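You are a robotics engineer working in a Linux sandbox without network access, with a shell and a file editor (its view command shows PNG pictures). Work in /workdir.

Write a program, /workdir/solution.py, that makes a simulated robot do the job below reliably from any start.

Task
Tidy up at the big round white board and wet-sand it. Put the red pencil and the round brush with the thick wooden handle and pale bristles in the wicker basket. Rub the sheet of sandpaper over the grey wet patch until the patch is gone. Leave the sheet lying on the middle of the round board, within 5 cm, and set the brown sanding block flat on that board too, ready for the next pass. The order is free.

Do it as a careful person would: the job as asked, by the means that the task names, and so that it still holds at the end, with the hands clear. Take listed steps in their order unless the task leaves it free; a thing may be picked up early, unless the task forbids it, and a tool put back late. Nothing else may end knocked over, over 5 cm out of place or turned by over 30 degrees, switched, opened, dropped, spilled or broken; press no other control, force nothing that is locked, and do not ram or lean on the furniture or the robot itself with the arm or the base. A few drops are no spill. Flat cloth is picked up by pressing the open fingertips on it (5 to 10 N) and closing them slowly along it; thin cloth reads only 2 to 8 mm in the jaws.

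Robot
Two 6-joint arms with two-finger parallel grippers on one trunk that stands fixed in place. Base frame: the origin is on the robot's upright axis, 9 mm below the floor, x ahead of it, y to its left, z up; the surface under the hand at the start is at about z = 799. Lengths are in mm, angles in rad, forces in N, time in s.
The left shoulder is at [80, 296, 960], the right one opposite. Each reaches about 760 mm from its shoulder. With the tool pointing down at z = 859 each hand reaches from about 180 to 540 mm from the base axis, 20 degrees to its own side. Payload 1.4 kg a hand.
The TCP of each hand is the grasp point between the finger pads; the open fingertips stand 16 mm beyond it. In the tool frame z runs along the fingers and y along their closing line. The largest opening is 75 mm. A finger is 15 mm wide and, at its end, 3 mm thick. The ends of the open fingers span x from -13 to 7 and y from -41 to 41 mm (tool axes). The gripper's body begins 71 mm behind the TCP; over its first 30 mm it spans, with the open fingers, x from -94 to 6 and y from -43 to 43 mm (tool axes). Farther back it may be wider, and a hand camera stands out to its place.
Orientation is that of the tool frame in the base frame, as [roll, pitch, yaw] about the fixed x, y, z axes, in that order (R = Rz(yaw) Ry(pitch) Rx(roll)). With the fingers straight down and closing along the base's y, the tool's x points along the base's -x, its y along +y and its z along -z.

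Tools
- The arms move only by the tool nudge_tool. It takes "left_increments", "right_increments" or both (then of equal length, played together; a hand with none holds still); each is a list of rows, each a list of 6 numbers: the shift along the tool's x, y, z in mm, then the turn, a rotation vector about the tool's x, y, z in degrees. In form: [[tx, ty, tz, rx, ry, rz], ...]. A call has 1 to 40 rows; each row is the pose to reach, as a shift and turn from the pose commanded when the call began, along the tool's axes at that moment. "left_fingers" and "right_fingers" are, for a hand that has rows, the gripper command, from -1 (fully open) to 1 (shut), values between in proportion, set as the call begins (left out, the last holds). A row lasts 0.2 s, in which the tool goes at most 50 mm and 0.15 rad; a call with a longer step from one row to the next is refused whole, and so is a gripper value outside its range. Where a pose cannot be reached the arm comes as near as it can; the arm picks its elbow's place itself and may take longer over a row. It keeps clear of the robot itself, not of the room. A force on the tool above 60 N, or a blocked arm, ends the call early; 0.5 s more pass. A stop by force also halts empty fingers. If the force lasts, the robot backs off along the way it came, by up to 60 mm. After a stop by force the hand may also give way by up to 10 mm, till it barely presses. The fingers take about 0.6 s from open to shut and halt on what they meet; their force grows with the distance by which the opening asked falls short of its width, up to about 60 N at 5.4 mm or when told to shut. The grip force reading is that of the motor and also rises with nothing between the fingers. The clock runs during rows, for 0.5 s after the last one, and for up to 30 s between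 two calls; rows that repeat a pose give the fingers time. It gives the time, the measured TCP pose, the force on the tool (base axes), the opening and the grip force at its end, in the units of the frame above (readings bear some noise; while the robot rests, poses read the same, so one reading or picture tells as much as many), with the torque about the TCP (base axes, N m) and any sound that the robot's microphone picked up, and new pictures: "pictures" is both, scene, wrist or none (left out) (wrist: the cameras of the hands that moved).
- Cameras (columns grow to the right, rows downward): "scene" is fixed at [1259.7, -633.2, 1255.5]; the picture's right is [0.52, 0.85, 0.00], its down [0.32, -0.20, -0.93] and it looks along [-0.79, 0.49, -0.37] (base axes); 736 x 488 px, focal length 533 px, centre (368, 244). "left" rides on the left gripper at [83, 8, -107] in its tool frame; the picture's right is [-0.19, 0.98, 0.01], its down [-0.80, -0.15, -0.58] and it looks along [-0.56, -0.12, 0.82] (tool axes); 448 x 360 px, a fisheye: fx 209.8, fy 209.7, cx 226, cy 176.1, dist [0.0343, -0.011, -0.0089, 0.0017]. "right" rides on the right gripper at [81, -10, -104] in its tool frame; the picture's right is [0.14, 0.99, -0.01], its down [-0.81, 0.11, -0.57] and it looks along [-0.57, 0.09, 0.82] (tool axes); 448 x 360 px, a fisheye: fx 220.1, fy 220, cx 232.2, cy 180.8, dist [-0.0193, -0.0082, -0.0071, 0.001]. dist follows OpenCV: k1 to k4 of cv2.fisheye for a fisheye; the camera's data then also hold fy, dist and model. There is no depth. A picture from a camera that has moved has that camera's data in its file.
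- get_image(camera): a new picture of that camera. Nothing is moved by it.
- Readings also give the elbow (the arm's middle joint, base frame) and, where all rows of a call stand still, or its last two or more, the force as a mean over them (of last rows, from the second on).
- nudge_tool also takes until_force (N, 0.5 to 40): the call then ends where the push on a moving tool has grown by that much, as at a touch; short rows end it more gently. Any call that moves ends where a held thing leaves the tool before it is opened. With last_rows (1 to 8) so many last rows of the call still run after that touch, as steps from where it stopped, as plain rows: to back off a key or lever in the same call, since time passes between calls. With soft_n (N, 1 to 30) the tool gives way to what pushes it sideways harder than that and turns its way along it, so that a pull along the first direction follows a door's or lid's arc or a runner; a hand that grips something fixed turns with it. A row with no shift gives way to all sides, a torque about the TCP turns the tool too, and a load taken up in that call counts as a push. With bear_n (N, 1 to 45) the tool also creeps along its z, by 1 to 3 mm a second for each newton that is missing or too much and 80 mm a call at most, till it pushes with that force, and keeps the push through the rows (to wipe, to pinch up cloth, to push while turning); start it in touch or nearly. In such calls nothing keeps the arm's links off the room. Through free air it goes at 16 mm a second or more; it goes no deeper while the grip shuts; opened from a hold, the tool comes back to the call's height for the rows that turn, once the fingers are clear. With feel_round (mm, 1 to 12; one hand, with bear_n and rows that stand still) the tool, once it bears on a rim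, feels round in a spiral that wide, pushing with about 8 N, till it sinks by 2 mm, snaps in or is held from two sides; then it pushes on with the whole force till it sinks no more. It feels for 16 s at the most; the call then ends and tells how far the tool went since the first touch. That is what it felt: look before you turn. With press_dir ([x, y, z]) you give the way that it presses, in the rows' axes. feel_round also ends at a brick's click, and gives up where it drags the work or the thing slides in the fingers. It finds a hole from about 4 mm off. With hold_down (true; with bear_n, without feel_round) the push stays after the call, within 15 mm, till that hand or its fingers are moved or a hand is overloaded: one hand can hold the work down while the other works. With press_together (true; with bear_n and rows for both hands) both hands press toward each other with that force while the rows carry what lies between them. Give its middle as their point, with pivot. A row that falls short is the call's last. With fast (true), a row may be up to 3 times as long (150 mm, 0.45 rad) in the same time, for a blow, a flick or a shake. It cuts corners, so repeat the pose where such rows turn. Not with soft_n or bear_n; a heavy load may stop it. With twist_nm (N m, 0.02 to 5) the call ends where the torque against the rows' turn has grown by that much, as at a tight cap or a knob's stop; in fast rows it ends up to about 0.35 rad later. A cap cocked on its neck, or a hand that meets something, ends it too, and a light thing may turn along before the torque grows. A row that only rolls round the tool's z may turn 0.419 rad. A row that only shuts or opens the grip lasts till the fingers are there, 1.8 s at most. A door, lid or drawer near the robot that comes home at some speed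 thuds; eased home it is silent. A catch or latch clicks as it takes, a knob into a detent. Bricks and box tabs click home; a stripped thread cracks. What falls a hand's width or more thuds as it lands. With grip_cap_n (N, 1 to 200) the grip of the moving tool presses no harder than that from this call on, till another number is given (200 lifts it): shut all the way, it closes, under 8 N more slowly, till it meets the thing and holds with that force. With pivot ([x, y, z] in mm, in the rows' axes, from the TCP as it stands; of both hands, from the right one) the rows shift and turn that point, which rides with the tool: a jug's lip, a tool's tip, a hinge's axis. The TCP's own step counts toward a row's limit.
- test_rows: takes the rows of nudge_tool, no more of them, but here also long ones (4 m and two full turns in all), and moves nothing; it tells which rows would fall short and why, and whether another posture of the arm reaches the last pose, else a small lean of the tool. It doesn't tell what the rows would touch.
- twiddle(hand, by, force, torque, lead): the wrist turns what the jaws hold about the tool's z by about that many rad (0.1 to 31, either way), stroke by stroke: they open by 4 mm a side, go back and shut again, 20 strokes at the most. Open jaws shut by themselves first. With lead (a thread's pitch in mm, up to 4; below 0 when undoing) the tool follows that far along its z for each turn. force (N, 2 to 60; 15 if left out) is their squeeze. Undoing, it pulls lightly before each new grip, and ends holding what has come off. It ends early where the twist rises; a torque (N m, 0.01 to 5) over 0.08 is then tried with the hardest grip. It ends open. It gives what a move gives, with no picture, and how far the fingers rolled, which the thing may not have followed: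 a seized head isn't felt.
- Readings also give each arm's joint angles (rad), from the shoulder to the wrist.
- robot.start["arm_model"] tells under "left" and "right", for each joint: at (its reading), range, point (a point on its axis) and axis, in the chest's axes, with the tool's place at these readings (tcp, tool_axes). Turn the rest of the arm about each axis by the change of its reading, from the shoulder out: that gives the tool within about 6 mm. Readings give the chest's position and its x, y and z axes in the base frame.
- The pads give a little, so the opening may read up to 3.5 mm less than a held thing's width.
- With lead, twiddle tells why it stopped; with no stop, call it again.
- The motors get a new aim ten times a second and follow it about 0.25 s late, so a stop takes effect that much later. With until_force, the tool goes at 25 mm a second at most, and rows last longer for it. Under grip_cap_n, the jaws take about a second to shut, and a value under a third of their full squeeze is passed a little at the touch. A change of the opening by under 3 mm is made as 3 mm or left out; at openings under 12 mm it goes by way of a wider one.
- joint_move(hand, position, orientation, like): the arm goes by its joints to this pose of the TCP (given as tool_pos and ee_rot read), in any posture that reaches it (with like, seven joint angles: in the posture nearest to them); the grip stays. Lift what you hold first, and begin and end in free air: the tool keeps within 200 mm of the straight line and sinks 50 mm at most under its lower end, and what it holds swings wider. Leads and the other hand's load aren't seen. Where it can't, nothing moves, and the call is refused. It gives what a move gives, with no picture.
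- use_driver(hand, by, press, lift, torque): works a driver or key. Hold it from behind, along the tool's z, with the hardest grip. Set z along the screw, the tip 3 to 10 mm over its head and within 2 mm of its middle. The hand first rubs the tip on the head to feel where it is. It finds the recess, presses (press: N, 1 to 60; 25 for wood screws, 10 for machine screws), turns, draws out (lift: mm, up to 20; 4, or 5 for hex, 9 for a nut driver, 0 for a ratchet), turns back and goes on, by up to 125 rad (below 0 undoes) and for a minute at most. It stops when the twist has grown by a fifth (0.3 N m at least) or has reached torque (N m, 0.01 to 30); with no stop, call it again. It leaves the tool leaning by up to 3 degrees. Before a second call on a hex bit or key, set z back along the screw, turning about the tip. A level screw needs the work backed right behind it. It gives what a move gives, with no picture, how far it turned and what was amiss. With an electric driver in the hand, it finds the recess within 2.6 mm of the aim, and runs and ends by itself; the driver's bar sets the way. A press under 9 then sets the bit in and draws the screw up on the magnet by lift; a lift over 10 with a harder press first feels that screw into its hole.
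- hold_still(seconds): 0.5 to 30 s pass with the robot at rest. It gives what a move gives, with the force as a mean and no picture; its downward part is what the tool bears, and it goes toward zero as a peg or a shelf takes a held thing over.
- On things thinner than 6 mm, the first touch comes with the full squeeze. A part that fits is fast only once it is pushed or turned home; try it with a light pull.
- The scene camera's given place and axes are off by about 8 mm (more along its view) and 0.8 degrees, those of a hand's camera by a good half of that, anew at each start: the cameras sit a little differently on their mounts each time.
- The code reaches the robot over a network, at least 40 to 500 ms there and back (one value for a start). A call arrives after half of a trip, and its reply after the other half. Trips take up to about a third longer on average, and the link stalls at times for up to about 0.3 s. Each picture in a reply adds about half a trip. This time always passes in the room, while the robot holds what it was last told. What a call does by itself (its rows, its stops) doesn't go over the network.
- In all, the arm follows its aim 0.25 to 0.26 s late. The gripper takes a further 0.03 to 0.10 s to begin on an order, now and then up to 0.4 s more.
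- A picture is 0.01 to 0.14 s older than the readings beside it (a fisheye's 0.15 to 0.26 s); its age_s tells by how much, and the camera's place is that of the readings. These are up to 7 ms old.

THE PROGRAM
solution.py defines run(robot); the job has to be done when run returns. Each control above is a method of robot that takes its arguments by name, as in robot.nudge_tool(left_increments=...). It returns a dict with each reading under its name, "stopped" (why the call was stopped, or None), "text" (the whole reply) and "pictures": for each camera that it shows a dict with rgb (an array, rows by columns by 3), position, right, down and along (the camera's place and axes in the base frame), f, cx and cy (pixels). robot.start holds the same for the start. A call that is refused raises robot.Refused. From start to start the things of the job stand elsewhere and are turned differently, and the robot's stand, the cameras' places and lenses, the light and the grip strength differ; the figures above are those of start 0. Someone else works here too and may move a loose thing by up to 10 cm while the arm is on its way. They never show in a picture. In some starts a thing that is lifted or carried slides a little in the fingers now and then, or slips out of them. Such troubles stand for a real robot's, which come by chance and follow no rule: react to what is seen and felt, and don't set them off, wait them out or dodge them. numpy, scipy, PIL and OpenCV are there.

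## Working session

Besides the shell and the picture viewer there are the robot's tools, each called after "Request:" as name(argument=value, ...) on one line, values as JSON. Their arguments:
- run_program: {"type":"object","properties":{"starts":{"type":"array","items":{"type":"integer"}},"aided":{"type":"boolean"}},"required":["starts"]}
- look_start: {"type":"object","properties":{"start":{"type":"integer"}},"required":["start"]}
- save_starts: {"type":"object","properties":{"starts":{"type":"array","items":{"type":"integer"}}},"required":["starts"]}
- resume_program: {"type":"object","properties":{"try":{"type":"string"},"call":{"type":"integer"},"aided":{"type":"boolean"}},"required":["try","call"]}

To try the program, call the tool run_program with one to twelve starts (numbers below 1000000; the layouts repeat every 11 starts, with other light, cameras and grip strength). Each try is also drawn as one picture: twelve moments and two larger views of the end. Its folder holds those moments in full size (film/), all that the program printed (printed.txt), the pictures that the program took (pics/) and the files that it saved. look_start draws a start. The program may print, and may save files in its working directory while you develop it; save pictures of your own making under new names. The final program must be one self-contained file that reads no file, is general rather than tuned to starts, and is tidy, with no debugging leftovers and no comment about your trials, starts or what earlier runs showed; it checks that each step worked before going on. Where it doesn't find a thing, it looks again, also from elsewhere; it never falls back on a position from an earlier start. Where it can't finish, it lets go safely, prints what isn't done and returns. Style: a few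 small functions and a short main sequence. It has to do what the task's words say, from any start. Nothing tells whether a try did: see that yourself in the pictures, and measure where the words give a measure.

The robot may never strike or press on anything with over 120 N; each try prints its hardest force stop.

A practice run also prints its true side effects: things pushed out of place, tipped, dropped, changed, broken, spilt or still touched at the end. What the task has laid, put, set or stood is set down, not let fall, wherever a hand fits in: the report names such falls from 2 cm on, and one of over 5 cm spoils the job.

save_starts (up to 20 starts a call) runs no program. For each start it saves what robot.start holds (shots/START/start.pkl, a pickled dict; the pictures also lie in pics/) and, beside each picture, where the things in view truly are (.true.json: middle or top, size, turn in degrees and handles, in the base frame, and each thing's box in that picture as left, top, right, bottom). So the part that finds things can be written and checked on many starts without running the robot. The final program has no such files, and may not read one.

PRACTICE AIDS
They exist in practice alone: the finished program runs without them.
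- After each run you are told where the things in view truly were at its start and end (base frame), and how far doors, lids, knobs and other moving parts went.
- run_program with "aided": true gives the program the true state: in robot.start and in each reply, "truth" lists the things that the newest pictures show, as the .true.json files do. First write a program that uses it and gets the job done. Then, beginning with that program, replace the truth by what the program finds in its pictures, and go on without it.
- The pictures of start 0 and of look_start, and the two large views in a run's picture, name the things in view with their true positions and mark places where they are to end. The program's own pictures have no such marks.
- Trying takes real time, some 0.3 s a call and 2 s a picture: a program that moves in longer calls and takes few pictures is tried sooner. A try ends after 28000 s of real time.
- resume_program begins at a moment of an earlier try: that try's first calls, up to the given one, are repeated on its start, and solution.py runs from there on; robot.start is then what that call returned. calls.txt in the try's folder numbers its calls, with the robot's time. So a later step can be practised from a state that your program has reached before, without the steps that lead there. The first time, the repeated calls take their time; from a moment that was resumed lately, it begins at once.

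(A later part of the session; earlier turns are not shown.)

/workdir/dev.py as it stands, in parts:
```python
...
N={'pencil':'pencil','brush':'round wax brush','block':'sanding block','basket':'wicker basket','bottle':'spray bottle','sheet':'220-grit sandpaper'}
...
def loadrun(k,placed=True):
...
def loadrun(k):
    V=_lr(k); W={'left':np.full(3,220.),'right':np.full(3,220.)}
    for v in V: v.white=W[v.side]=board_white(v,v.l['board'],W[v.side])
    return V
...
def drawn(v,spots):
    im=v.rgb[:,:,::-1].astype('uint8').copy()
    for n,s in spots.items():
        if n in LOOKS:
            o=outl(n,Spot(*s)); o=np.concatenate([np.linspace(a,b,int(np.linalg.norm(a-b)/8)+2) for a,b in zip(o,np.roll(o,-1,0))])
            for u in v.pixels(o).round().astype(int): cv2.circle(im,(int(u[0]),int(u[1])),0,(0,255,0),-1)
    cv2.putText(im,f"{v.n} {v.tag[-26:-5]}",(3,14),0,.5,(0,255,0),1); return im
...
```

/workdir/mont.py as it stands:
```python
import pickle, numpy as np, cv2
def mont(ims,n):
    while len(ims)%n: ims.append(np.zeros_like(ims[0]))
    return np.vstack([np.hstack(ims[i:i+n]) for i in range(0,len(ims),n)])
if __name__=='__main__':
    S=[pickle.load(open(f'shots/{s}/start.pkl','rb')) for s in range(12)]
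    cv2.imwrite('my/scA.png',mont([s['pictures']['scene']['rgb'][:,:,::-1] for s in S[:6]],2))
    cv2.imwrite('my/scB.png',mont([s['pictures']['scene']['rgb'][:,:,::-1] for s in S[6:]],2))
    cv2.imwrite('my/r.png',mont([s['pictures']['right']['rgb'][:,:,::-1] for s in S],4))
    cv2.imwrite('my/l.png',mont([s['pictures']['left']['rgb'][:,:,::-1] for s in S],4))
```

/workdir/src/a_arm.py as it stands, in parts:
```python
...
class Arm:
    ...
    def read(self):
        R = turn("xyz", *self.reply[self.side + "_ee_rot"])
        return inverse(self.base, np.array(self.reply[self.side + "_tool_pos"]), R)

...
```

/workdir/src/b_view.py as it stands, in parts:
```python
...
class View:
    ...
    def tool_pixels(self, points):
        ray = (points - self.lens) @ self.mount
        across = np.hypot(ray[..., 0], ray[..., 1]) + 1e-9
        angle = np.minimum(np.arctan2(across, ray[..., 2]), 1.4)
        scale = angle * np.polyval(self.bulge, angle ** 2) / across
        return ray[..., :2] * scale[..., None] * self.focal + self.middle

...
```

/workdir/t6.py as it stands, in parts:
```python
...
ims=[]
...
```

Request:
run_program(starts=[114,117,119,121,122,120], aided=true)

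```text
start 114: the program ran to its end; ended at 337 s after 173 calls; force stops 0; side effects: none; picture: runs/022_start114/film.png
truly, at the start (base frame, mm): pencil middle [511.0, -191.0, 823.0], turned 156.0 degrees; wicker basket middle [367.0, 125.0, 840.0], turned 87.0 degrees; round wax brush middle [565.0, -26.0, 813.0], turned 79.0 degrees; 220-grit sandpaper middle [363.0, -387.0, 820.0], its own corners [[424.0, -454.0, 819.0], [417.0, -314.0, 819.0], [302.0, -320.0, 819.0], [309.0, -459.0, 819.0]], 100% lying open; round board middle [476.0, -355.0, 806.0], turned 89.0 degrees; sanding block middle [323.0, -84.0, 809.0], turned 175.0 degrees; wax tin middle [404.0, 363.0, 926.0], turned 81.0 degrees; wax tin lid middle [403.0, 363.0, 959.0], turned 81.0 degrees; top coat tin lid middle [382.0, 400.0, 894.0], turned 69.0 degrees; top coat tin middle [382.0, 400.0, 843.0], turned 69.0 degrees; wood primer tin lid middle [464.0, 328.0, 894.0], turned 47.0 degrees; wood primer tin middle [464.0, 328.0, 843.0], turned 47.0 degrees; dark wax jar lid middle [480.0, 505.0, 861.0], turned -162.0 degrees; dryer heat switch middle [377.0, -624.0, 814.0], slid to 14.0 (shut 0.0, open 14.0); dryer speed switch middle [430.0, -651.0, 824.0], slid to 0.0 (shut 0.0, open 14.0); spray bottle middle [654.0, 117.0, 870.0], turned 89.0 degrees
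truly, at the end (base frame, mm): pencil middle [371.0, 119.0, 819.0], turned -41.0 degrees; wicker basket middle [363.0, 127.0, 840.0], turned 87.0 degrees; round wax brush middle [356.0, 129.0, 832.0], turned 39.0 degrees; 220-grit sandpaper middle [464.0, -348.0, 819.0], its own corners [[553.0, -369.0, 819.0], [468.0, -257.0, 819.0], [376.0, -327.0, 819.0], [461.0, -438.0, 819.0]], 100% lying open; round board middle [476.0, -355.0, 806.0], turned 89.0 degrees; sanding block middle [436.0, -498.0, 834.0], turned 165.0 degrees; wax tin lid middle [403.0, 363.0, 959.0], turned 81.0 degrees; wax tin middle [404.0, 363.0, 926.0], turned 81.0 degrees; top coat tin lid middle [382.0, 400.0, 894.0], turned 69.0 degrees; top coat tin middle [382.0, 400.0, 843.0], turned 69.0 degrees; wood primer tin lid middle [464.0, 328.0, 894.0], turned 47.0 degrees; dark wax jar lid middle [480.0, 505.0, 861.0], turned -162.0 degrees; wood primer tin middle [464.0, 328.0, 843.0], turned 47.0 degrees; dark wax jar middle [480.0, 505.0, 830.0], turned -162.0 degrees; teal paint jar lid middle [559.0, 418.0, 850.0], turned 71.0 degrees; teal paint jar middle [559.0, 418.0, 824.0], turned 71.0 degrees
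truly, parts that move: dryer heat switch slides from 0 (shut) to 14 (open) mm: 14 at the start, 14 to 14 on the way, 14 at the end; dryer speed switch slides from 0 (shut) to 14 (open) mm: 0 at the start, 0 to 0 on the way, 0 at the end; spray trigger turns from 0 (shut) to 18 (open) degrees: -0 at the start, -0 to -0 on the way, -0 at the end
Done: put the pencil in the basket
Done: put the round brush in the basket
Done: sand the wet patch away
Done: leave the sheet on the middle of the board
Done: set the sanding block on the board

start 117: the program ran to its end; ended at 273 s after 169 calls; force stops 0; side effects: none; picture: runs/022_start117/film.png
truly, at the start (base frame, mm): pencil middle [504.0, -128.0, 825.0], turned 24.0 degrees; wicker basket middle [348.0, 150.0, 842.0], turned -12.0 degrees; round wax brush middle [572.0, 26.0, 815.0], turned -97.0 degrees; 220-grit sandpaper middle [387.0, -343.0, 822.0], its own corners [[452.0, -407.0, 822.0], [437.0, -268.0, 822.0], [323.0, -280.0, 822.0], [337.0, -419.0, 822.0]], 100% lying open; round board middle [499.0, -306.0, 809.0], turned 92.0 degrees; sanding block middle [329.0, -52.0, 812.0], turned -173.0 degrees; wood primer tin lid middle [450.0, 376.0, 897.0], turned 50.0 degrees; wood primer tin middle [450.0, 376.0, 846.0], turned 50.0 degrees; wax tin middle [388.0, 408.0, 929.0], turned 84.0 degrees; wax tin lid middle [388.0, 408.0, 961.0], turned 84.0 degrees; spray bottle middle [651.0, 175.0, 873.0], turned 92.0 degrees; top coat tin middle [365.0, 443.0, 846.0], turned 72.0 degrees; teal paint jar lid middle [530.0, 509.0, 853.0], turned 81.0 degrees; spray head middle [660.0, 175.0, 960.0], turned 92.0 degrees; teal paint jar middle [530.0, 509.0, 827.0], turned 81.0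 degrees; spray trigger middle [686.0, 176.0, 940.0], turned to -0.0 degrees (shut 0.0, open 18.0)
truly, at the end (base frame, mm): pencil middle [374.0, 132.0, 822.0], turned -33.0 degrees; wicker basket middle [364.0, 137.0, 842.0], turned -7.0 degrees; round wax brush middle [362.0, 144.0, 836.0], turned 179.0 degrees; 220-grit sandpaper middle [485.0, -304.0, 822.0], its own corners [[575.0, -312.0, 822.0], [476.0, -213.0, 822.0], [395.0, -295.0, 822.0], [494.0, -394.0, 822.0]], 100% lying open; round board middle [499.0, -306.0, 809.0], turned 92.0 degrees; sanding block middle [573.0, -437.0, 837.0], turned -150.0 degrees; wax tin lid middle [388.0, 408.0, 961.0], turned 84.0 degrees; wax tin middle [388.0, 408.0, 929.0], turned 84.0 degrees; top coat tin lid middle [365.0, 443.0, 897.0], turned 72.0 degrees; dark wax jar lid middle [354.0, 536.0, 864.0], turned -126.0 degrees; wood primer tin lid middle [450.0, 376.0, 897.0], turned 50.0 degrees; top coat tin middle [365.0, 443.0, 846.0], turned 72.0 degrees; dark wax jar middle [354.0, 536.0, 832.0], turned -126.0 degrees; wood primer tin middle [450.0, 376.0, 846.0], turned 50.0 degrees; teal paint jar lid middle [530.0, 509.0, 853.0], turned 81.0 degrees; white paint jar lid middle [514.0, 740.0, 884.0], turned 151.0 degrees
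truly, parts that move: spray trigger turns from 0 (shut) to 18 (open) degrees: -0 at the start, -0 to -0 on the way, -0 at the end; dryer heat switch slides from 0 (shut) to 14 (open) mm: 14 at the start, 14 to 14 on the way, 14 at the end; dryer speed switch slides from 0 (shut) to 14 (open) mm: 0 at the start, 0 to 0 on the way, 0 at the end
Done: put the pencil in the basket
Done: put the round brush in the basket
Done: sand the wet patch away
Done: leave the sheet on the middle of the board
Done: set the sanding block on the board

start 119: the program ran to its end; ended at 360 s after 191 calls; force stops 0; side effects: none; picture: runs/022_start119/film.png
truly, at the start (base frame, mm): pencil middle [553.0, -103.0, 822.0], turned -176.0 degrees; wicker basket middle [414.0, 211.0, 839.0], turned 95.0 degrees; round wax brush middle [612.0, 98.0, 812.0], turned 79.0 degrees; 220-grit sandpaper middle [458.0, -290.0, 819.0], its own corners [[526.0, -350.0, 819.0], [503.0, -212.0, 819.0], [389.0, -231.0, 819.0], [413.0, -369.0, 819.0]], 100% lying open; round board middle [566.0, -245.0, 806.0], turned 96.0 degrees; sanding block middle [359.0, 1.0, 808.0], turned -160.0 degrees; wood primer tin lid middle [471.0, 431.0, 894.0], turned 54.0 degrees; wood primer tin middle [471.0, 431.0, 843.0], turned 54.0 degrees; wax tin middle [407.0, 459.0, 926.0], turned 88.0 degrees; spray bottle middle [685.0, 245.0, 870.0], turned 96.0 degrees; spray head middle [695.0, 246.0, 956.0], turned 96.0 degrees; top coat tin middle [381.0, 492.0, 843.0], turned 76.0 degrees; teal paint jar lid middle [531.0, 526.0, 850.0], turned 139.0 degrees; teal paint jar middle [531.0, 526.0, 824.0], turned 139.0 degrees; spray trigger middle [720.0, 248.0, 937.0], turned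 to -0.0 degrees (shut 0.0, open 18.0); dryer heat switch middle [501.0, -525.0, 813.0], slid to 14.0 (shut 0.0, open 14.0)
truly, at the end (base frame, mm): pencil middle [399.0, 196.0, 820.0], turned -75.0 degrees; wicker basket middle [412.0, 212.0, 839.0], turned 95.0 degrees; round wax brush middle [406.0, 220.0, 831.0], turned -40.0 degrees; 220-grit sandpaper middle [556.0, -241.0, 819.0], its own corners [[645.0, -262.0, 819.0], [560.0, -150.0, 819.0], [468.0, -220.0, 819.0], [553.0, -331.0, 819.0]], 100% lying open; round board middle [566.0, -245.0, 806.0], turned 96.0 degrees; sanding block middle [529.0, -391.0, 833.0], turned 164.0 degrees; wax tin lid middle [407.0, 459.0, 958.0], turned 88.0 degrees; wax tin middle [407.0, 459.0, 926.0], turned 88.0 degrees; top coat tin lid middle [381.0, 492.0, 894.0], turned 76.0 degrees; wood primer tin lid middle [471.0, 431.0, 894.0], turned 54.0 degrees; top coat tin middle [381.0, 492.0, 843.0], turned 76.0 degrees; wood primer tin middle [471.0, 431.0, 843.0], turned 54.0 degrees; dark wax jar lid middle [432.0, 592.0, 861.0], turned -76.0 degrees; dark wax jar middle [432.0, 592.0, 829.0], turned -76.0 degrees; teal paint jar lid middle [531.0, 526.0, 850.0], turned 139.0 degrees; teal paint jar middle [531.0, 526.0, 824.0], turned 139.0 degrees
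truly, parts that move: spray trigger turns from 0 (shut) to 18 (open) degrees: -0 at the start, -0 to -0 on the way, -0 at the end; dryer heat switch slides from 0 (shut) to 14 (open) mm: 14 at the start, 14 to 14 on the way, 14 at the end; dryer speed switch slides from 0 (shut) to 14 (open) mm: 0 at the start, 0 to 0 on the way, 0 at the end
Done: put the pencil in the basket
Done: put the round brush in the basket
Done: sand the wet patch away
Done: leave the sheet on the middle of the board
Done: set the sanding block on the board

start 121: the program ran to its end; ended at 354 s after 179 calls; force stops 0; side effects: none; picture: runs/022_start121/film.png
truly, at the start (base frame, mm): pencil middle [544.0, -111.0, 828.0], turned 9.0 degrees; wicker basket middle [392.0, 159.0, 845.0], turned 98.0 degrees; round wax brush middle [556.0, 47.0, 818.0], turned -92.0 degrees; 220-grit sandpaper middle [426.0, -341.0, 825.0], its own corners [[494.0, -402.0, 824.0], [472.0, -263.0, 824.0], [358.0, -281.0, 824.0], [380.0, -420.0, 824.0]], 100% lying open; round board middle [535.0, -298.0, 811.0], turned 95.0 degrees; sanding block middle [352.0, -46.0, 814.0], turned -160.0 degrees; wood primer tin lid middle [449.0, 380.0, 899.0], turned 53.0 degrees; wood primer tin middle [449.0, 380.0, 848.0], turned 53.0 degrees; wax tin middle [385.0, 408.0, 931.0], turned 87.0 degrees; wax tin lid middle [385.0, 408.0, 964.0], turned 87.0 degrees; top coat tin middle [360.0, 442.0, 848.0], turned 75.0 degrees; spray bottle middle [661.0, 190.0, 875.0], turned 95.0 degrees; teal paint jar lid middle [518.0, 478.0, 855.0], turned 108.0 degrees; dryer heat switch middle [466.0, -576.0, 819.0], slid to 14.0 (shut 0.0, open 14.0); spray head middle [670.0, 191.0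, 962.0], turned 95.0 degrees; teal paint jar middle [518.0, 478.0, 829.0], turned 108.0 degrees
truly, at the end (base frame, mm): pencil middle [368.0, 164.0, 823.0], turned -13.0 degrees; wicker basket middle [377.0, 164.0, 845.0], turned 91.0 degrees; round wax brush middle [384.0, 172.0, 839.0], turned -43.0 degrees; 220-grit sandpaper middle [528.0, -292.0, 824.0], its own corners [[617.0, -308.0, 824.0], [526.0, -202.0, 824.0], [438.0, -277.0, 824.0], [530.0, -383.0, 824.0]], 100% lying open; round board middle [535.0, -298.0, 811.0], turned 95.0 degrees; sanding block middle [535.0, -446.0, 839.0], turned 179.0 degrees; wax tin lid middle [385.0, 408.0, 964.0], turned 87.0 degrees; wax tin middle [385.0, 408.0, 931.0], turned 87.0 degrees; top coat tin lid middle [360.0, 442.0, 899.0], turned 75.0 degrees; dark wax jar lid middle [351.0, 544.0, 874.0], turned -104.0 degrees; wood primer tin lid middle [449.0, 380.0, 899.0], turned 53.0 degrees; top coat tin middle [360.0, 442.0, 848.0], turned 75.0 degrees; dark wax jar middle [351.0, 544.0, 839.0], turned -104.0 degrees; wood primer tin middle [449.0, 380.0, 848.0], turned 53.0 degrees; teal paint jar lid middle [518.0, 478.0, 855.0], turned 108.0 degrees; teal paint jar middle [518.0, 478.0, 829.0], turned 108.0 degrees
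truly, parts that move: dryer heat switch slides from 0 (shut) to 14 (open) mm: 14 at the start, 14 to 14 on the way, 14 at the end; spray trigger turns from 0 (shut) to 18 (open) degrees: -0 at the start, -0 to -0 on the way, -0 at the end; dryer speed switch slides from 0 (shut) to 14 (open) mm: 0 at the start, 0 to 0 on the way, 0 at the end
Done: put the pencil in the basket
Done: put the round brush in the basket
Done: sand the wet patch away
Done: leave the sheet on the middle of the board
Done: set the sanding block on the board

start 122: the program ran to its end; ended at 297 s after 188 calls; force stops 0; side effects: none; picture: runs/022_start122/film.png
truly, at the start (base frame, mm): pencil middle [495.0, -595.0, 822.0], turned -2.0 degrees; wicker basket middle [423.0, -253.0, 839.0], turned 89.0 degrees; round wax brush middle [523.0, -451.0, 812.0], turned 164.0 degrees; 220-grit sandpaper middle [361.0, -761.0, 819.0], its own corners [[416.0, -832.0, 819.0], [421.0, -693.0, 819.0], [306.0, -689.0, 819.0], [301.0, -829.0, 819.0]], 100% lying open; round board middle [476.0, -738.0, 806.0], turned 84.0 degrees; sanding block middle [336.0, -444.0, 808.0], turned -179.0 degrees; cotton rag middle [466.0, 418.0, 794.0], its own corners [[579.0, 295.0, 794.0], [588.0, 520.0, 796.0], [367.0, 532.0, 794.0], [358.0, 307.0, 794.0]], 100% lying open; dark wax jar lid middle [483.0, 124.0, 861.0], turned -125.0 degrees; dark wax jar middle [483.0, 124.0, 829.0], turned -125.0 degrees; white paint jar lid middle [643.0, 221.0, 881.0], turned 55.0 degrees; white paint jar middle [643.0, 221.0, 839.0], turned 55.0 degrees; top coat tin lid middle [442.0, 22.0, 893.0], turned 64.0 degrees; top coat tin middle [442.0, 22.0, 843.0], turned 64.0 degrees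; rinse pot middle [672.0, 424.0, 847.0], turned 84.0 degrees; wax tin middle [460.0, -16.0, 925.0], turned 76.0 degrees; wax tin lid middle [460.0, -16.0, 958.0], turned 76.0 degrees
truly, at the end (base frame, mm): pencil middle [417.0, -243.0, 823.0], turned 5.0 degrees; wicker basket middle [413.0, -253.0, 839.0], turned 89.0 degrees; round wax brush middle [426.0, -251.0, 836.0], turned -138.0 degrees; 220-grit sandpaper middle [465.0, -721.0, 819.0], its own corners [[550.0, -752.0, 819.0], [479.0, -631.0, 819.0], [380.0, -689.0, 819.0], [451.0, -810.0, 819.0]], 100% lying open; round board middle [476.0, -738.0, 806.0], turned 84.0 degrees; sanding block middle [318.0, -700.0, 833.0], turned 76.0 degrees; wax tin lid middle [460.0, -16.0, 958.0], turned 76.0 degrees; wax tin middle [460.0, -16.0, 925.0], turned 76.0 degrees; top coat tin lid middle [442.0, 22.0, 893.0], turned 64.0 degrees; wood primer tin lid middle [518.0, -56.0, 893.0], turned 42.0 degrees; top coat tin middle [442.0, 22.0, 843.0], turned 64.0 degrees; wood primer tin middle [518.0, -56.0, 843.0], turned 42.0 degrees; cotton rag middle [466.0, 418.0, 794.0], its own corners [[579.0, 295.0, 794.0], [588.0, 520.0, 796.0], [367.0, 532.0, 794.0], [358.0, 307.0, 794.0]], 100% lying open; dark wax jar lid middle [483.0, 124.0, 861.0], turned -125.0 degrees; dark wax jar middle [483.0, 124.0, 829.0], turned -125.0 degrees; teal paint jar lid middle [595.0, 21.0, 850.0], turned 83.0 degrees
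truly, parts that move: spray trigger turns from 0 (shut) to 18 (open) degrees: -0 at the start, -0 to -0 on the way, -0 at the end; dryer heat switch slides from 0 (shut) to 14 (open) mm: 14 at the start, 14 to 14 on the way, 14 at the end; dryer speed switch slides from 0 (shut) to 14 (open) mm: 0 at the start, 0 to 0 on the way, 0 at the end
Done: put the pencil in the basket
Done: put the round brush in the basket
Done: sand the wet patch away
Done: leave the sheet on the middle of the board
Done: set the sanding block on the board

start 120: the program ran to its end; ended at 337 s after 180 calls; force stops 0; side effects: none; picture: runs/022_start120/film.png
truly, at the start (base frame, mm): pencil middle [445.0, -217.0, 810.0], turned 4.0 degrees; wicker basket middle [382.0, 117.0, 826.0], turned 6.0 degrees; round wax brush middle [532.0, -43.0, 799.0], turned 78.0 degrees; 220-grit sandpaper middle [318.0, -390.0, 806.0], its own corners [[374.0, -462.0, 806.0], [377.0, -322.0, 806.0], [262.0, -319.0, 806.0], [259.0, -459.0, 806.0]], 100% lying open; round board middle [433.0, -367.0, 793.0], turned 84.0 degrees; sanding block middle [297.0, -97.0, 796.0], turned 168.0 degrees; wood primer tin lid middle [471.0, 315.0, 881.0], turned 42.0 degrees; wax tin middle [414.0, 354.0, 913.0], turned 76.0 degrees; wood primer tin middle [471.0, 315.0, 830.0], turned 42.0 degrees; wax tin lid middle [414.0, 354.0, 945.0], turned 76.0 degrees; top coat tin lid middle [395.0, 392.0, 881.0], turned 64.0 degrees; top coat tin middle [395.0, 392.0, 830.0], turned 64.0 degrees; teal paint jar lid middle [549.0, 364.0, 837.0], turned 61.0 degrees; teal paint jar middle [549.0, 364.0, 811.0], turned 61.0 degrees; dark wax jar lid middle [442.0, 483.0, 852.0], turned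 -109.0 degrees; spray bottle middle [646.0, 90.0, 857.0], turned 84.0 degrees
truly, at the end (base frame, mm): pencil middle [374.0, 91.0, 806.0], turned 146.0 degrees; wicker basket middle [375.0, 111.0, 826.0], turned 7.0 degrees; round wax brush middle [367.0, 104.0, 817.0], turned 55.0 degrees; 220-grit sandpaper middle [430.0, -361.0, 806.0], its own corners [[520.0, -363.0, 806.0], [414.0, -272.0, 806.0], [339.0, -359.0, 806.0], [446.0, -450.0, 806.0]], 100% lying open; round board middle [433.0, -367.0, 793.0], turned 84.0 degrees; sanding block middle [356.0, -493.0, 821.0], turned 149.0 degrees; wax tin lid middle [414.0, 354.0, 945.0], turned 76.0 degrees; top coat tin lid middle [395.0, 392.0, 881.0], turned 64.0 degrees; wax tin middle [414.0, 354.0, 913.0], turned 76.0 degrees; top coat tin middle [395.0, 392.0, 830.0], turned 64.0 degrees; dark wax jar lid middle [442.0, 483.0, 852.0], turned -109.0 degrees; wood primer tin lid middle [471.0, 315.0, 881.0], turned 42.0 degrees; dark wax jar middle [442.0, 483.0, 819.0], turned -109.0 degrees; wood primer tin middle [471.0, 315.0, 830.0], turned 42.0 degrees; teal paint jar lid middle [549.0, 364.0, 837.0], turned 61.0 degrees; white paint jar lid middle [618.0, 651.0, 868.0], turned 81.0 degrees
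truly, parts that move: dryer heat switch slides from 0 (shut) to 14 (open) mm: 14 at the start, 14 to 14 on the way, 14 at the end; dryer speed switch slides from 0 (shut) to 14 (open) mm: 0 at the start, 0 to 0 on the way, 0 at the end; spray trigger turns from 0 (shut) to 18 (open) degrees: -0 at the start, -0 to -0 on the way, -0 at the end
Looking again: stopped in row 16 (right hand): the held thing left the tool; the commanded pose is now the measured one
Done: put the pencil in the basket
Done: put the round brush in the basket
Done: sand the wet patch away
Done: leave the sheet on the middle of the board
Done: set the sanding block on the board
```

```bash
cd /workdir && cat > t34.py <<'E'
exec(open('dev.py').read())
for d in sorted(glob.glob('runs/%03d_start*'%int(sys.argv[1]))):
    k=d[5:8]+'_'+d.split('start')[1]; V=loadrun(k); T=lambda v,n:np.array(v.l['TR'][n].get('middle'),float)
    off=V[6].l['board']-T(V[6],'round board')
    for v in V:
        if 'deliver/look' in v.tag and ('pencil' not in v.l['spots']) and 'block' in v.l['spots']:
            n='pencil' if 'brush' in v.l['spots'] else 'brush'
            u=V[v.n-1]; t=v.l['TR'][N[n]]
            print(k,n,v.side,'item-basket true',(T(v,N[n])-T(v,N['basket']))[:2],'tcp-basket est',(v.p-v.l['spots']['basket'][0])[:2],'basket err',(v.l['spots']['basket'][0]-off-T(v,N['basket']))[:2],'near',(V[v.n+1].l['spots']['basket'][0]-off-T(v,N['basket']))[:2],'shift',(T(V[v.n+1],N['basket'])-T(v,N['basket']))[:2],'item err at pick',(u.l['spots'][n][0]-off-T(u,N[n]))[:2], 'in hand',((T(v,N[n])+off*[1,1,0]-v.p)@v.R)[0].round())
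E
python3 t34.py 22; grep -n -B12 -A6 "left the tool" runs/022_start120/out.txt | cut -c1-200
```

```text
80-  r do_chores/carry/fetch/pick/settle t92 [540.8 -74.5 858.9] e [ 1.4 -0.5  5.1] F [-11.7, -7.6, -0.4] w 64.0 
81-  r do_chores/carry/fetch/pick/sink t93 [541.6 -73.1 857.1] e [2.3 0.8 8.1] F [-1.0, -0.7, 1.3] w 64.0 
82-  r do_chores/carry/fetch/pick/sink t94 [541.2 -73.9 849.9] e [2.  0.4 6. ] F [7.3, 4.3, 1.2] w 64.0 
83-  r do_chores/carry/fetch/pick/sink t95 [541.7 -73.8 845.8] e [2.1 0.7 6.9] F [-0.6, -1.6, 0.7] w 64.0 
84-  r do_chores/carry/fetch/pick/sink t96 [541.7 -74.7 841.1] e [1.6 0.2 7.2] F [4.1, 3.2, 1.1] w 64.0 
85-  r do_chores/carry/fetch/pick/sink t96 [542.4 -74.2 836.3] e [1.5 0.6 7.4] F [0.3, -0.4, 1.4] w 64.0 
86-  r do_chores/carry/fetch/pick/sink t97 [542.7 -74.4 831.3] e [0.9 0.8 7.5] F [-5.7, -3.2, 0.6] w 64.0 
87-  r do_chores/carry/fetch/pick/sink t98 [544.5 -73.4 827.6] e [1.6 2.  8.7] F [-0.5, 0.0, 1.3] w 64.0 
88-  r do_chores/carry/fetch/pick/sink t99 [546.7 -73.3 825.9] e [ 3.2  2.9 11.8] F [0.0, 0.3, 3.3] w 64.0 
89-  r do_chores/carry/fetch/pick/sink t100 [549.  -72.1 824.2] e [ 5.5  4.1 14.9] F [-1.9, -0.2, 3.4] w 63.6 
90-  r do_chores/carry/fetch/pick/grip t102 [547.8 -72.9 819.7] e [ 4.3  3.2 10.6] F [1.5, 0.5, 2.7] w 27.8 
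91-  r do_chores/carry/fetch/pick t104 [537.4 -77.  835.2] e [-3.7 -2.9 -9.9] F [-4.9, -3.2, -2.7] w 27.8 
92:  r do_chores/carry/deliver/travel t108 [365.2  93.3 941.6] e [-1.3 -0.6 -7.5] F [-0.6, -1.3, -0.5] w 0.0 ['stopped in row 16 (right hand): the held thing left the tool; the commanded pose is now t
93-  r clear_hands/rise t110 [ 358.1   83.  1023. ] e [ 1.2  0.4 -5.9] F [5.9, 7.2, 4.1] w 0.0 
94-  r survey/park t115 [ 291.8 -426.2 1047.6] e [ 3.6 -1.4 -1.6] F [5.3, -2.0, 3.5] w 0.0 
95-  l survey/sweep t118 [ 436.3  100.  1048.7] e [-3.3  2.  -0.3] F [-7.4, 5.2, -4.9] w 75.1 
96-  l survey/sweep/snap t119 [ 436.2   99.9 1048.8] e [-3.4  1.9 -0.2] F [-4.7, 3.3, -2.8] w 75.1 
97-  l survey/sweep t121 [ 403.5  292.4 1046.7] e [ 3.5 -1.7 -2.2] F [3.1, -1.4, 1.7] w 75.1 
98-  l survey/sweep/snap t122 [ 403.5  292.4 1046.8] e [ 3.5 -1.7 -2.1] F [3.0, -1.1, 2.1] w 75.1 Traceback (most recent call last):
  File "/workdir/t34.py", line 9, in <module>
    print(k,n,v.side,'item-basket true',(T(v,N[n])-T(v,N['basket']))[:2],'tcp-basket est',(v.p-v.l['spots']['basket'][0])[:2],'basket err',(v.l['spots']['basket'][0]-off-T(v,N['basket']))[:2],'near',(V[v.n+1].l['spots']['basket'][0]-off-T(v,N['basket']))[:2],'shift',(T(V[v.n+1],N['basket'])-T(v,N['basket']))[:2],'item err at pick',(u.l['spots'][n][0]-off-T(u,N[n]))[:2], 'in hand',((T(v,N[n])+off*[1,1,0]-v.p)@v.R)[0].round())
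                                        ~~~~~~~~~~~~~~~~~~~~~~~~~~~~^^^^
IndexError: invalid index to scalar variable.
```

```bash
cd /workdir && sed -n '66,80p' runs/022_start120/out.txt | cut -c1-200; grep "^# search brush\|^# home_in" runs/022_start120/out.txt | cut -c1-160; python3 - <<'E'
exec(open('dev.py').read())
V=loadrun('22_120')
for v in V[9:16]:
    print(v.n,v.tag[-30:],v.l['TR']['round wax brush'])
print(V[6].l['TR']['round board'],V[6].l['board'])
E
grep -n -B22 "TROUBLE\|survey/park" runs/021_start120/out.txt | grep "pick\|home_in " | cut -c1-190 | head -30
```

```text
  r do_chores/carry/deliver/set_down/let_go t79 [398.7 114.3 860.2] e [ -0.4  -4.3 -11.8] F [-0.2, -0.1, -2.6] w 22.6 
  r do_chores/carry/deliver/set_down/let_go/rise t81 [392.4 109.9 944.2] e [-0.3 -0.9 -7.9] F [-0.2, 0.1, -2.5] w 22.6 
  r do_chores/carry/look/snap t82 [392.4 109.9 944. ] e [-0.3 -0.9 -8.1] F [-1.3, -1.7, -1.5] w 22.6 
# fit_rim v10 [-0.2 -0.8 -1.  -4.  -1.1 -2.4] [ 454.2 -367.1  806.2] shift [0. 0. 0.]
# search pencil v10 reach 70 fit 0.85 [390.8 126.4 799.2] 149 from centre [-5.3  2.8]
  r do_chores/carry/fetch/home_in/travel t86 [530.3 -66.7 921.5] e [-1.2 -0.4 -6.2] F [6.4, 3.9, 1.6] w 64.0 
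  r do_chores/carry/fetch/home_in/look/snap t87 [530.3 -66.7 921.4] e [-1.2 -0.4 -6.3] F [7.7, 4.5, 1.2] w 64.0 
# fit_rim v11 [-0.3 -0.8 -1.  -4.1 -0.8 -3.1] [ 454.2 -367.1  806.2] shift [ 1.7 -1.1 -0.2]
# search brush v11 reach 140 fit 0.64 [551.9 -33.8 800.2] 81 from centre [-7.8  8.4]
  r do_chores/carry/fetch/home_in t89 [532.  -75.1 853.8] e [-2.1  1.3 -6.7] F [10.0, 5.8, 0.3] w 64.0 
  r do_chores/carry/fetch/home_in/look/snap t90 [531.9 -75.2 853.5] e [-2.2  1.2 -7. ] F [7.1, 2.8, 0.4] w 64.0 
# fit_rim v12 [-0.4 -0.7 -0.8 -3.9 -1.  -2.4] [ 454.2 -367.1  806.2] shift [-0.1 -2.6 -1.6]
# search brush v12 reach 140 fit 0.65 [557.5 -31.5 800.2] 79 from centre [5.6 2.3]
# home_in brush right cost 5.6 [548.6 -75.7 800.7] zaxis [ 11.5   7.8 -55.3] pitch 10 draw None
  r do_chores/carry/fetch/pick/settle t92 [540.8 -74.5 858.9] e [ 1.4 -0.5  5.1] F [-11.7, -7.6, -0.4] w 64.0 
# search brush v2 reach 70 fit 0.20 NONE
# search brush v2 reach 520 fit 0.63 [559.7 -42.2 800.2] 78 from centre [135.6  79.7]
# home_in pencil right cost 0.3 [ 466.  -216.9  822.2] zaxis [  0.   0. -57.] pitch 0 draw None
# search brush v11 reach 140 fit 0.64 [551.9 -33.8 800.2] 81 from centre [-7.8  8.4]
# search brush v12 reach 140 fit 0.65 [557.5 -31.5 800.2] 79 from centre [5.6 2.3]
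# home_in brush right cost 5.6 [548.6 -75.7 800.7] zaxis [ 11.5   7.8 -55.3] pitch 10 draw None
# search brush v15 reach 70 fit 0.75 [387.1 109.7 814.3] 63 from centre [-3.1 -5.4]
# home_in block right cost 1.4 [316.5 -84.7 805.9] zaxis [  0.6   4.9 -56.8] pitch 0 draw None
9 do_chores/carry/deliver/look {'name': 'round wax brush', 'centre': [532.0, -43.0, 799.0], 'size': [178.0, 38.0, 38.0], 'yaw': 78.0, 'tilt': 1, 'foot_top_z': [778.0, 820.0], 't': 66.4}
10 do_chores/carry/look {'name': 'round wax brush', 'centre': [532.0, -43.0, 799.0], 'size': [178.0, 38.0, 38.0], 'yaw': 78.0, 'tilt': 1, 'foot_top_z': [778.0, 820.0], 't': 82.3}
11 hores/carry/fetch/home_in/look {'name': 'round wax brush', 'centre': [532.0, -43.0, 799.0], 'size': [178.0, 38.0, 38.0], 'yaw': 78.0, 'tilt': 1, 'foot_top_z': [778.0, 820.0], 't': 87.2}
12 hores/carry/fetch/home_in/look {'name': 'round wax brush', 'centre': [532.0, -43.0, 799.0], 'size': [178.0, 38.0, 38.0], 'yaw': 78.0, 'tilt': 1, 'foot_top_z': [778.0, 820.0], 't': 90.3}
13 survey/sweep {'name': 'round wax brush', 'centre': [367.0, 104.0, 817.0], 'size': [178.0, 38.0, 38.0], 'yaw': 55.0, 'tilt': 73, 'foot_top_z': [781.0, 853.0], 't': 119.1}
14 survey/sweep {'name': 'round wax brush', 'centre': [367.0, 104.0, 817.0], 'size': [178.0, 38.0, 38.0], 'yaw': 55.0, 'tilt': 73, 'foot_top_z': [781.0, 853.0], 't': 122.3}
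15 survey/sweep {'name': 'round wax brush', 'centre': [367.0, 104.0, 817.0], 'size': [178.0, 38.0, 38.0], 'yaw': 55.0, 'tilt': 73, 'foot_top_z': [781.0, 853.0], 't': 127.8}
{'name': 'round board', 'centre': [433.0, -367.0, 793.0], 'size': [457.0, 457.0, 25.0], 'yaw': 84.0, 'tilt': 0, 'foot_top_z': [781.0, 806.0], 't': 30.6} [ 454.2 -367.1  806.2]
75-  r do_chores/carry/fetch/home_in t90 [534.1 -75.6 865.8] e [0.7 2.1 4.9] F [3.8, 1.9, 2.3] w 64.0 
79-# home_in brush right cost 5.2 [545.2 -77.  800.6] zaxis [ 11.5   7.8 -55.3] pitch 10 draw None
80-  r do_chores/carry/fetch/pick/settle t93 [535.4 -75.8 856.5] e [-0.7 -0.6  3.1] F [-1.0, 0.1, 0.4] w 64.0 
81-  r do_chores/carry/fetch/pick/sink t94 [538.8 -74.3 856.4] e [1.9 0.9 7.6] F [-3.8, -3.0, 1.0] w 64.0 
82-  r do_chores/carry/fetch/pick/sink t95 [537.8 -75.  849.8] e [1.3 0.6 6.1] F [-0.1, -0.5, 2.2] w 64.0 
83-  r do_chores/carry/fetch/pick/sink t96 [538.3 -74.7 846. ] e [1.4 1.1 7.3] F [-0.3, -0.3, 2.3] w 64.0 
84-  r do_chores/carry/fetch/pick/sink t96 [538.7 -75.  842.5] e [1.3 1.3 8.7] F [0.3, -0.1, 1.8] w 64.0 
85-  r do_chores/carry/fetch/pick/sink t97 [539.1 -75.7 836.2] e [1.1 1.  7.5] F [-7.4, -5.2, 0.3] w 64.0 
86-  r do_chores/carry/fetch/pick/sink t98 [540.  -75.3 830.6] e [1.1 1.6 6.9] F [2.7, 1.8, 1.6] w 64.0 
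87-  r do_chores/carry/fetch/pick/sink t99 [542.  -75.3 827.9] e [2.4 2.1 9.1] F [5.3, 3.2, 3.0] w 64.0 
88-  r do_chores/carry/fetch/pick/sink t100 [543.6 -73.5 827.6] e [ 4.1  3.9 13.5] F [0.5, 0.4, 3.7] w 64.0 
265-  r do_chores/carry/fetch/pick t314 [312.8 -97.4 844.7] e [-4.4 -1.8 -5.5] F [-0.1, 1.2, -3.4] w 62.5 
```

View /workdir/runs/022_start120/film.png

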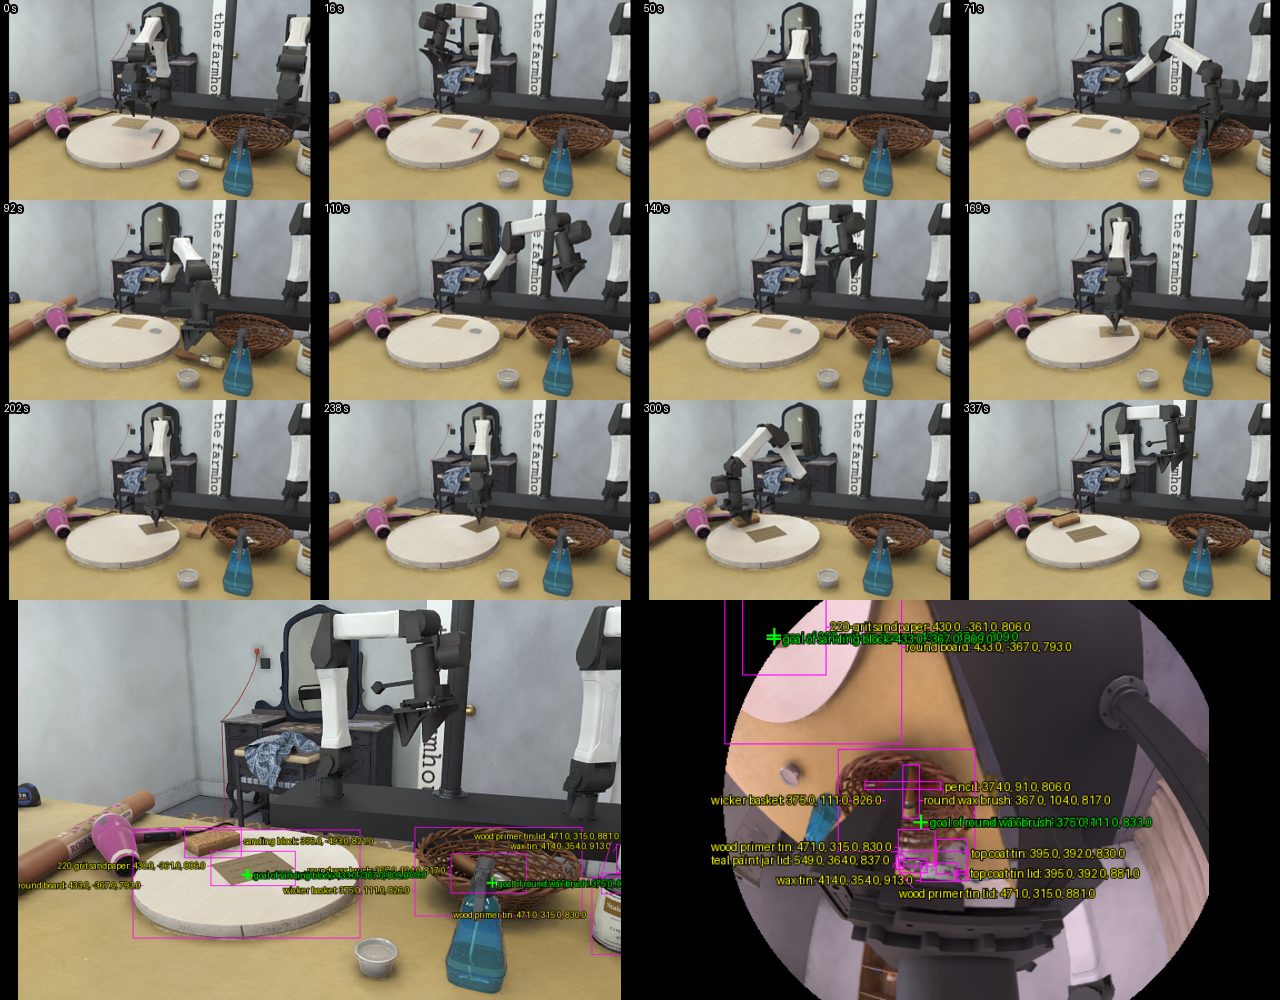

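```bash
cd /workdir && grep "lens_error\|pick/grip\|^# home_in" runs/022_start120/out.txt | cut -c1-170; echo; grep "lens_error\|pick/grip\|^# home_in" runs/021_start120/out.txt | cut -c1-170; cat t6.py; python3 - <<'E'
exec(open('dev.py').read())
V=loadrun('22_120'); ims=[]
for i in (11,12):
    im=drawn(V[i],V[12].l['spots'] if i==11 else {**V[12].l['spots'],'brush':(np.array([557.5,-31.5,800.2]),np.radians(79))})
    for u in V[i].tool_pixels(np.array([[5.6,s*(V[i].opening/2+1.5),16] for s in (-1,1)])).round().astype(int): cv2.circle(im,(int(u[0]),int(u[1])),2,(0,0,255),-1)
    ims.append(cv2.resize(im,None,fx=1.5,fy=1.5))
f=sorted(glob.glob('runs/022_start120/film/*')); print(f)
im=cv2.imread(f[4]); print(im.shape); h,w=im.shape[:2]
ims.append(cv2.resize(im[int(h*.45):int(h*.95),int(w*.42):int(w*.83)],ims[0].shape[1::-1],interpolation=cv2.INTER_CUBIC))
cv2.imwrite('my/a.png',mont(ims,2))
E
```

```text
# lens_error [-1.3 -0.7 -0.3]
# lens_error [-5.7  3.6  4.7]
# home_in pencil right cost 0.3 [ 466.  -216.9  822.2] zaxis [  0.   0. -57.] pitch 0 draw None
  r do_chores/carry/fetch/pick/grip t58 [ 466.7 -215.1  826.6] e [ 2.9  1.8 13.9] F [0.0, -0.2, 5.2] w 6.7 
# home_in brush right cost 5.6 [548.6 -75.7 800.7] zaxis [ 11.5   7.8 -55.3] pitch 10 draw None
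  r do_chores/carry/fetch/pick/grip t102 [547.8 -72.9 819.7] e [ 4.3  3.2 10.6] F [1.5, 0.5, 2.7] w 27.8 
# lens_error [ 2.3 -0.3 -1.7]
# lens_error [ 0.1  0.3 -0.2]
# home_in block right cost 1.4 [316.5 -84.7 805.9] zaxis [  0.6   4.9 -56.8] pitch 0 draw None
  r do_chores/carry/fetch/pick/grip t284 [316.8 -84.4 806.5] e [2.4 1.5 3.6] F [-1.9, -2.2, 3.0] w 62.5 
# lens_error [ 0.5 -0.4  0.6]
# lens_error [ 0.2 -0.  -0.1]

# lens_error [ 0.6 -1.8 -3. ]
# lens_error [-5.8  3.7  5. ]
# home_in pencil right cost 0.3 [ 468.4 -216.1  822.2] zaxis [  0.   0. -57.] pitch 0 draw None
  r do_chores/carry/fetch/pick/grip t58 [ 469.9 -214.5  825.9] e [ 3.4  1.  13.2] F [3.9, 0.3, 6.8] w 6.7 
# home_in brush right cost 5.2 [545.2 -77.  800.6] zaxis [ 11.5   7.8 -55.3] pitch 10 draw None
# lens_error [0.4 0.6 1.9]
# lens_error [-0.1  0.1 -0.3]
# home_in brush right cost 5.6 [543.3 -70.8 799.1] zaxis [  7.3  13.7 -54.8] pitch 15 draw None
  r do_chores/carry/fetch/pick/grip t163 [535.5 -68.9 807.5] e [-4.7  3.8 17.1] F [-0.6, 1.7, 5.4] w 27.8 
# home_in block right cost 0.9 [317.9 -91.9 805.6] zaxis [  5.8   4.  -56.6] pitch 5 draw None
  r do_chores/carry/fetch/pick/grip t312 [318.6 -91.9 805.8] e [2.1 1.5 3.3] F [1.8, 1.2, 2.1] w 62.9 
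# lens_error [ 0.5 -0.1 -0.5]
# lens_error [ 0.1  0.1 -0.1]
exec(open('dev.py').read())
ims=[]
for a in sys.argv[1:]:
    k,ns=a.split(':'); V=loadrun(k)
    for i in map(int,ns.split(',')): ims.append(drawn(V[i],V[min(i+1,len(V)-1)].l['spots']))
cv2.imwrite('my/a.png',mont(ims,3))
['runs/022_start120/film/00_0s.png', 'runs/022_start120/film/01_16s.png', 'runs/022_start120/film/02_50s.png', 'runs/022_start120/film/03_71s.png', 'runs/022_start120/film/04_92s.png', 'runs/022_start120/film/05_110s.png', 'runs/022_start120/film/06_140s.png', 'runs/022_start120/film/07_169s.png', 'runs/022_start120/film/08_202s.png', 'runs/022_start120/film/09_238s.png', 'runs/022_start120/film/10_300s.png', 'runs/022_start120/film/11_337s.png']
(400, 640, 3)
```

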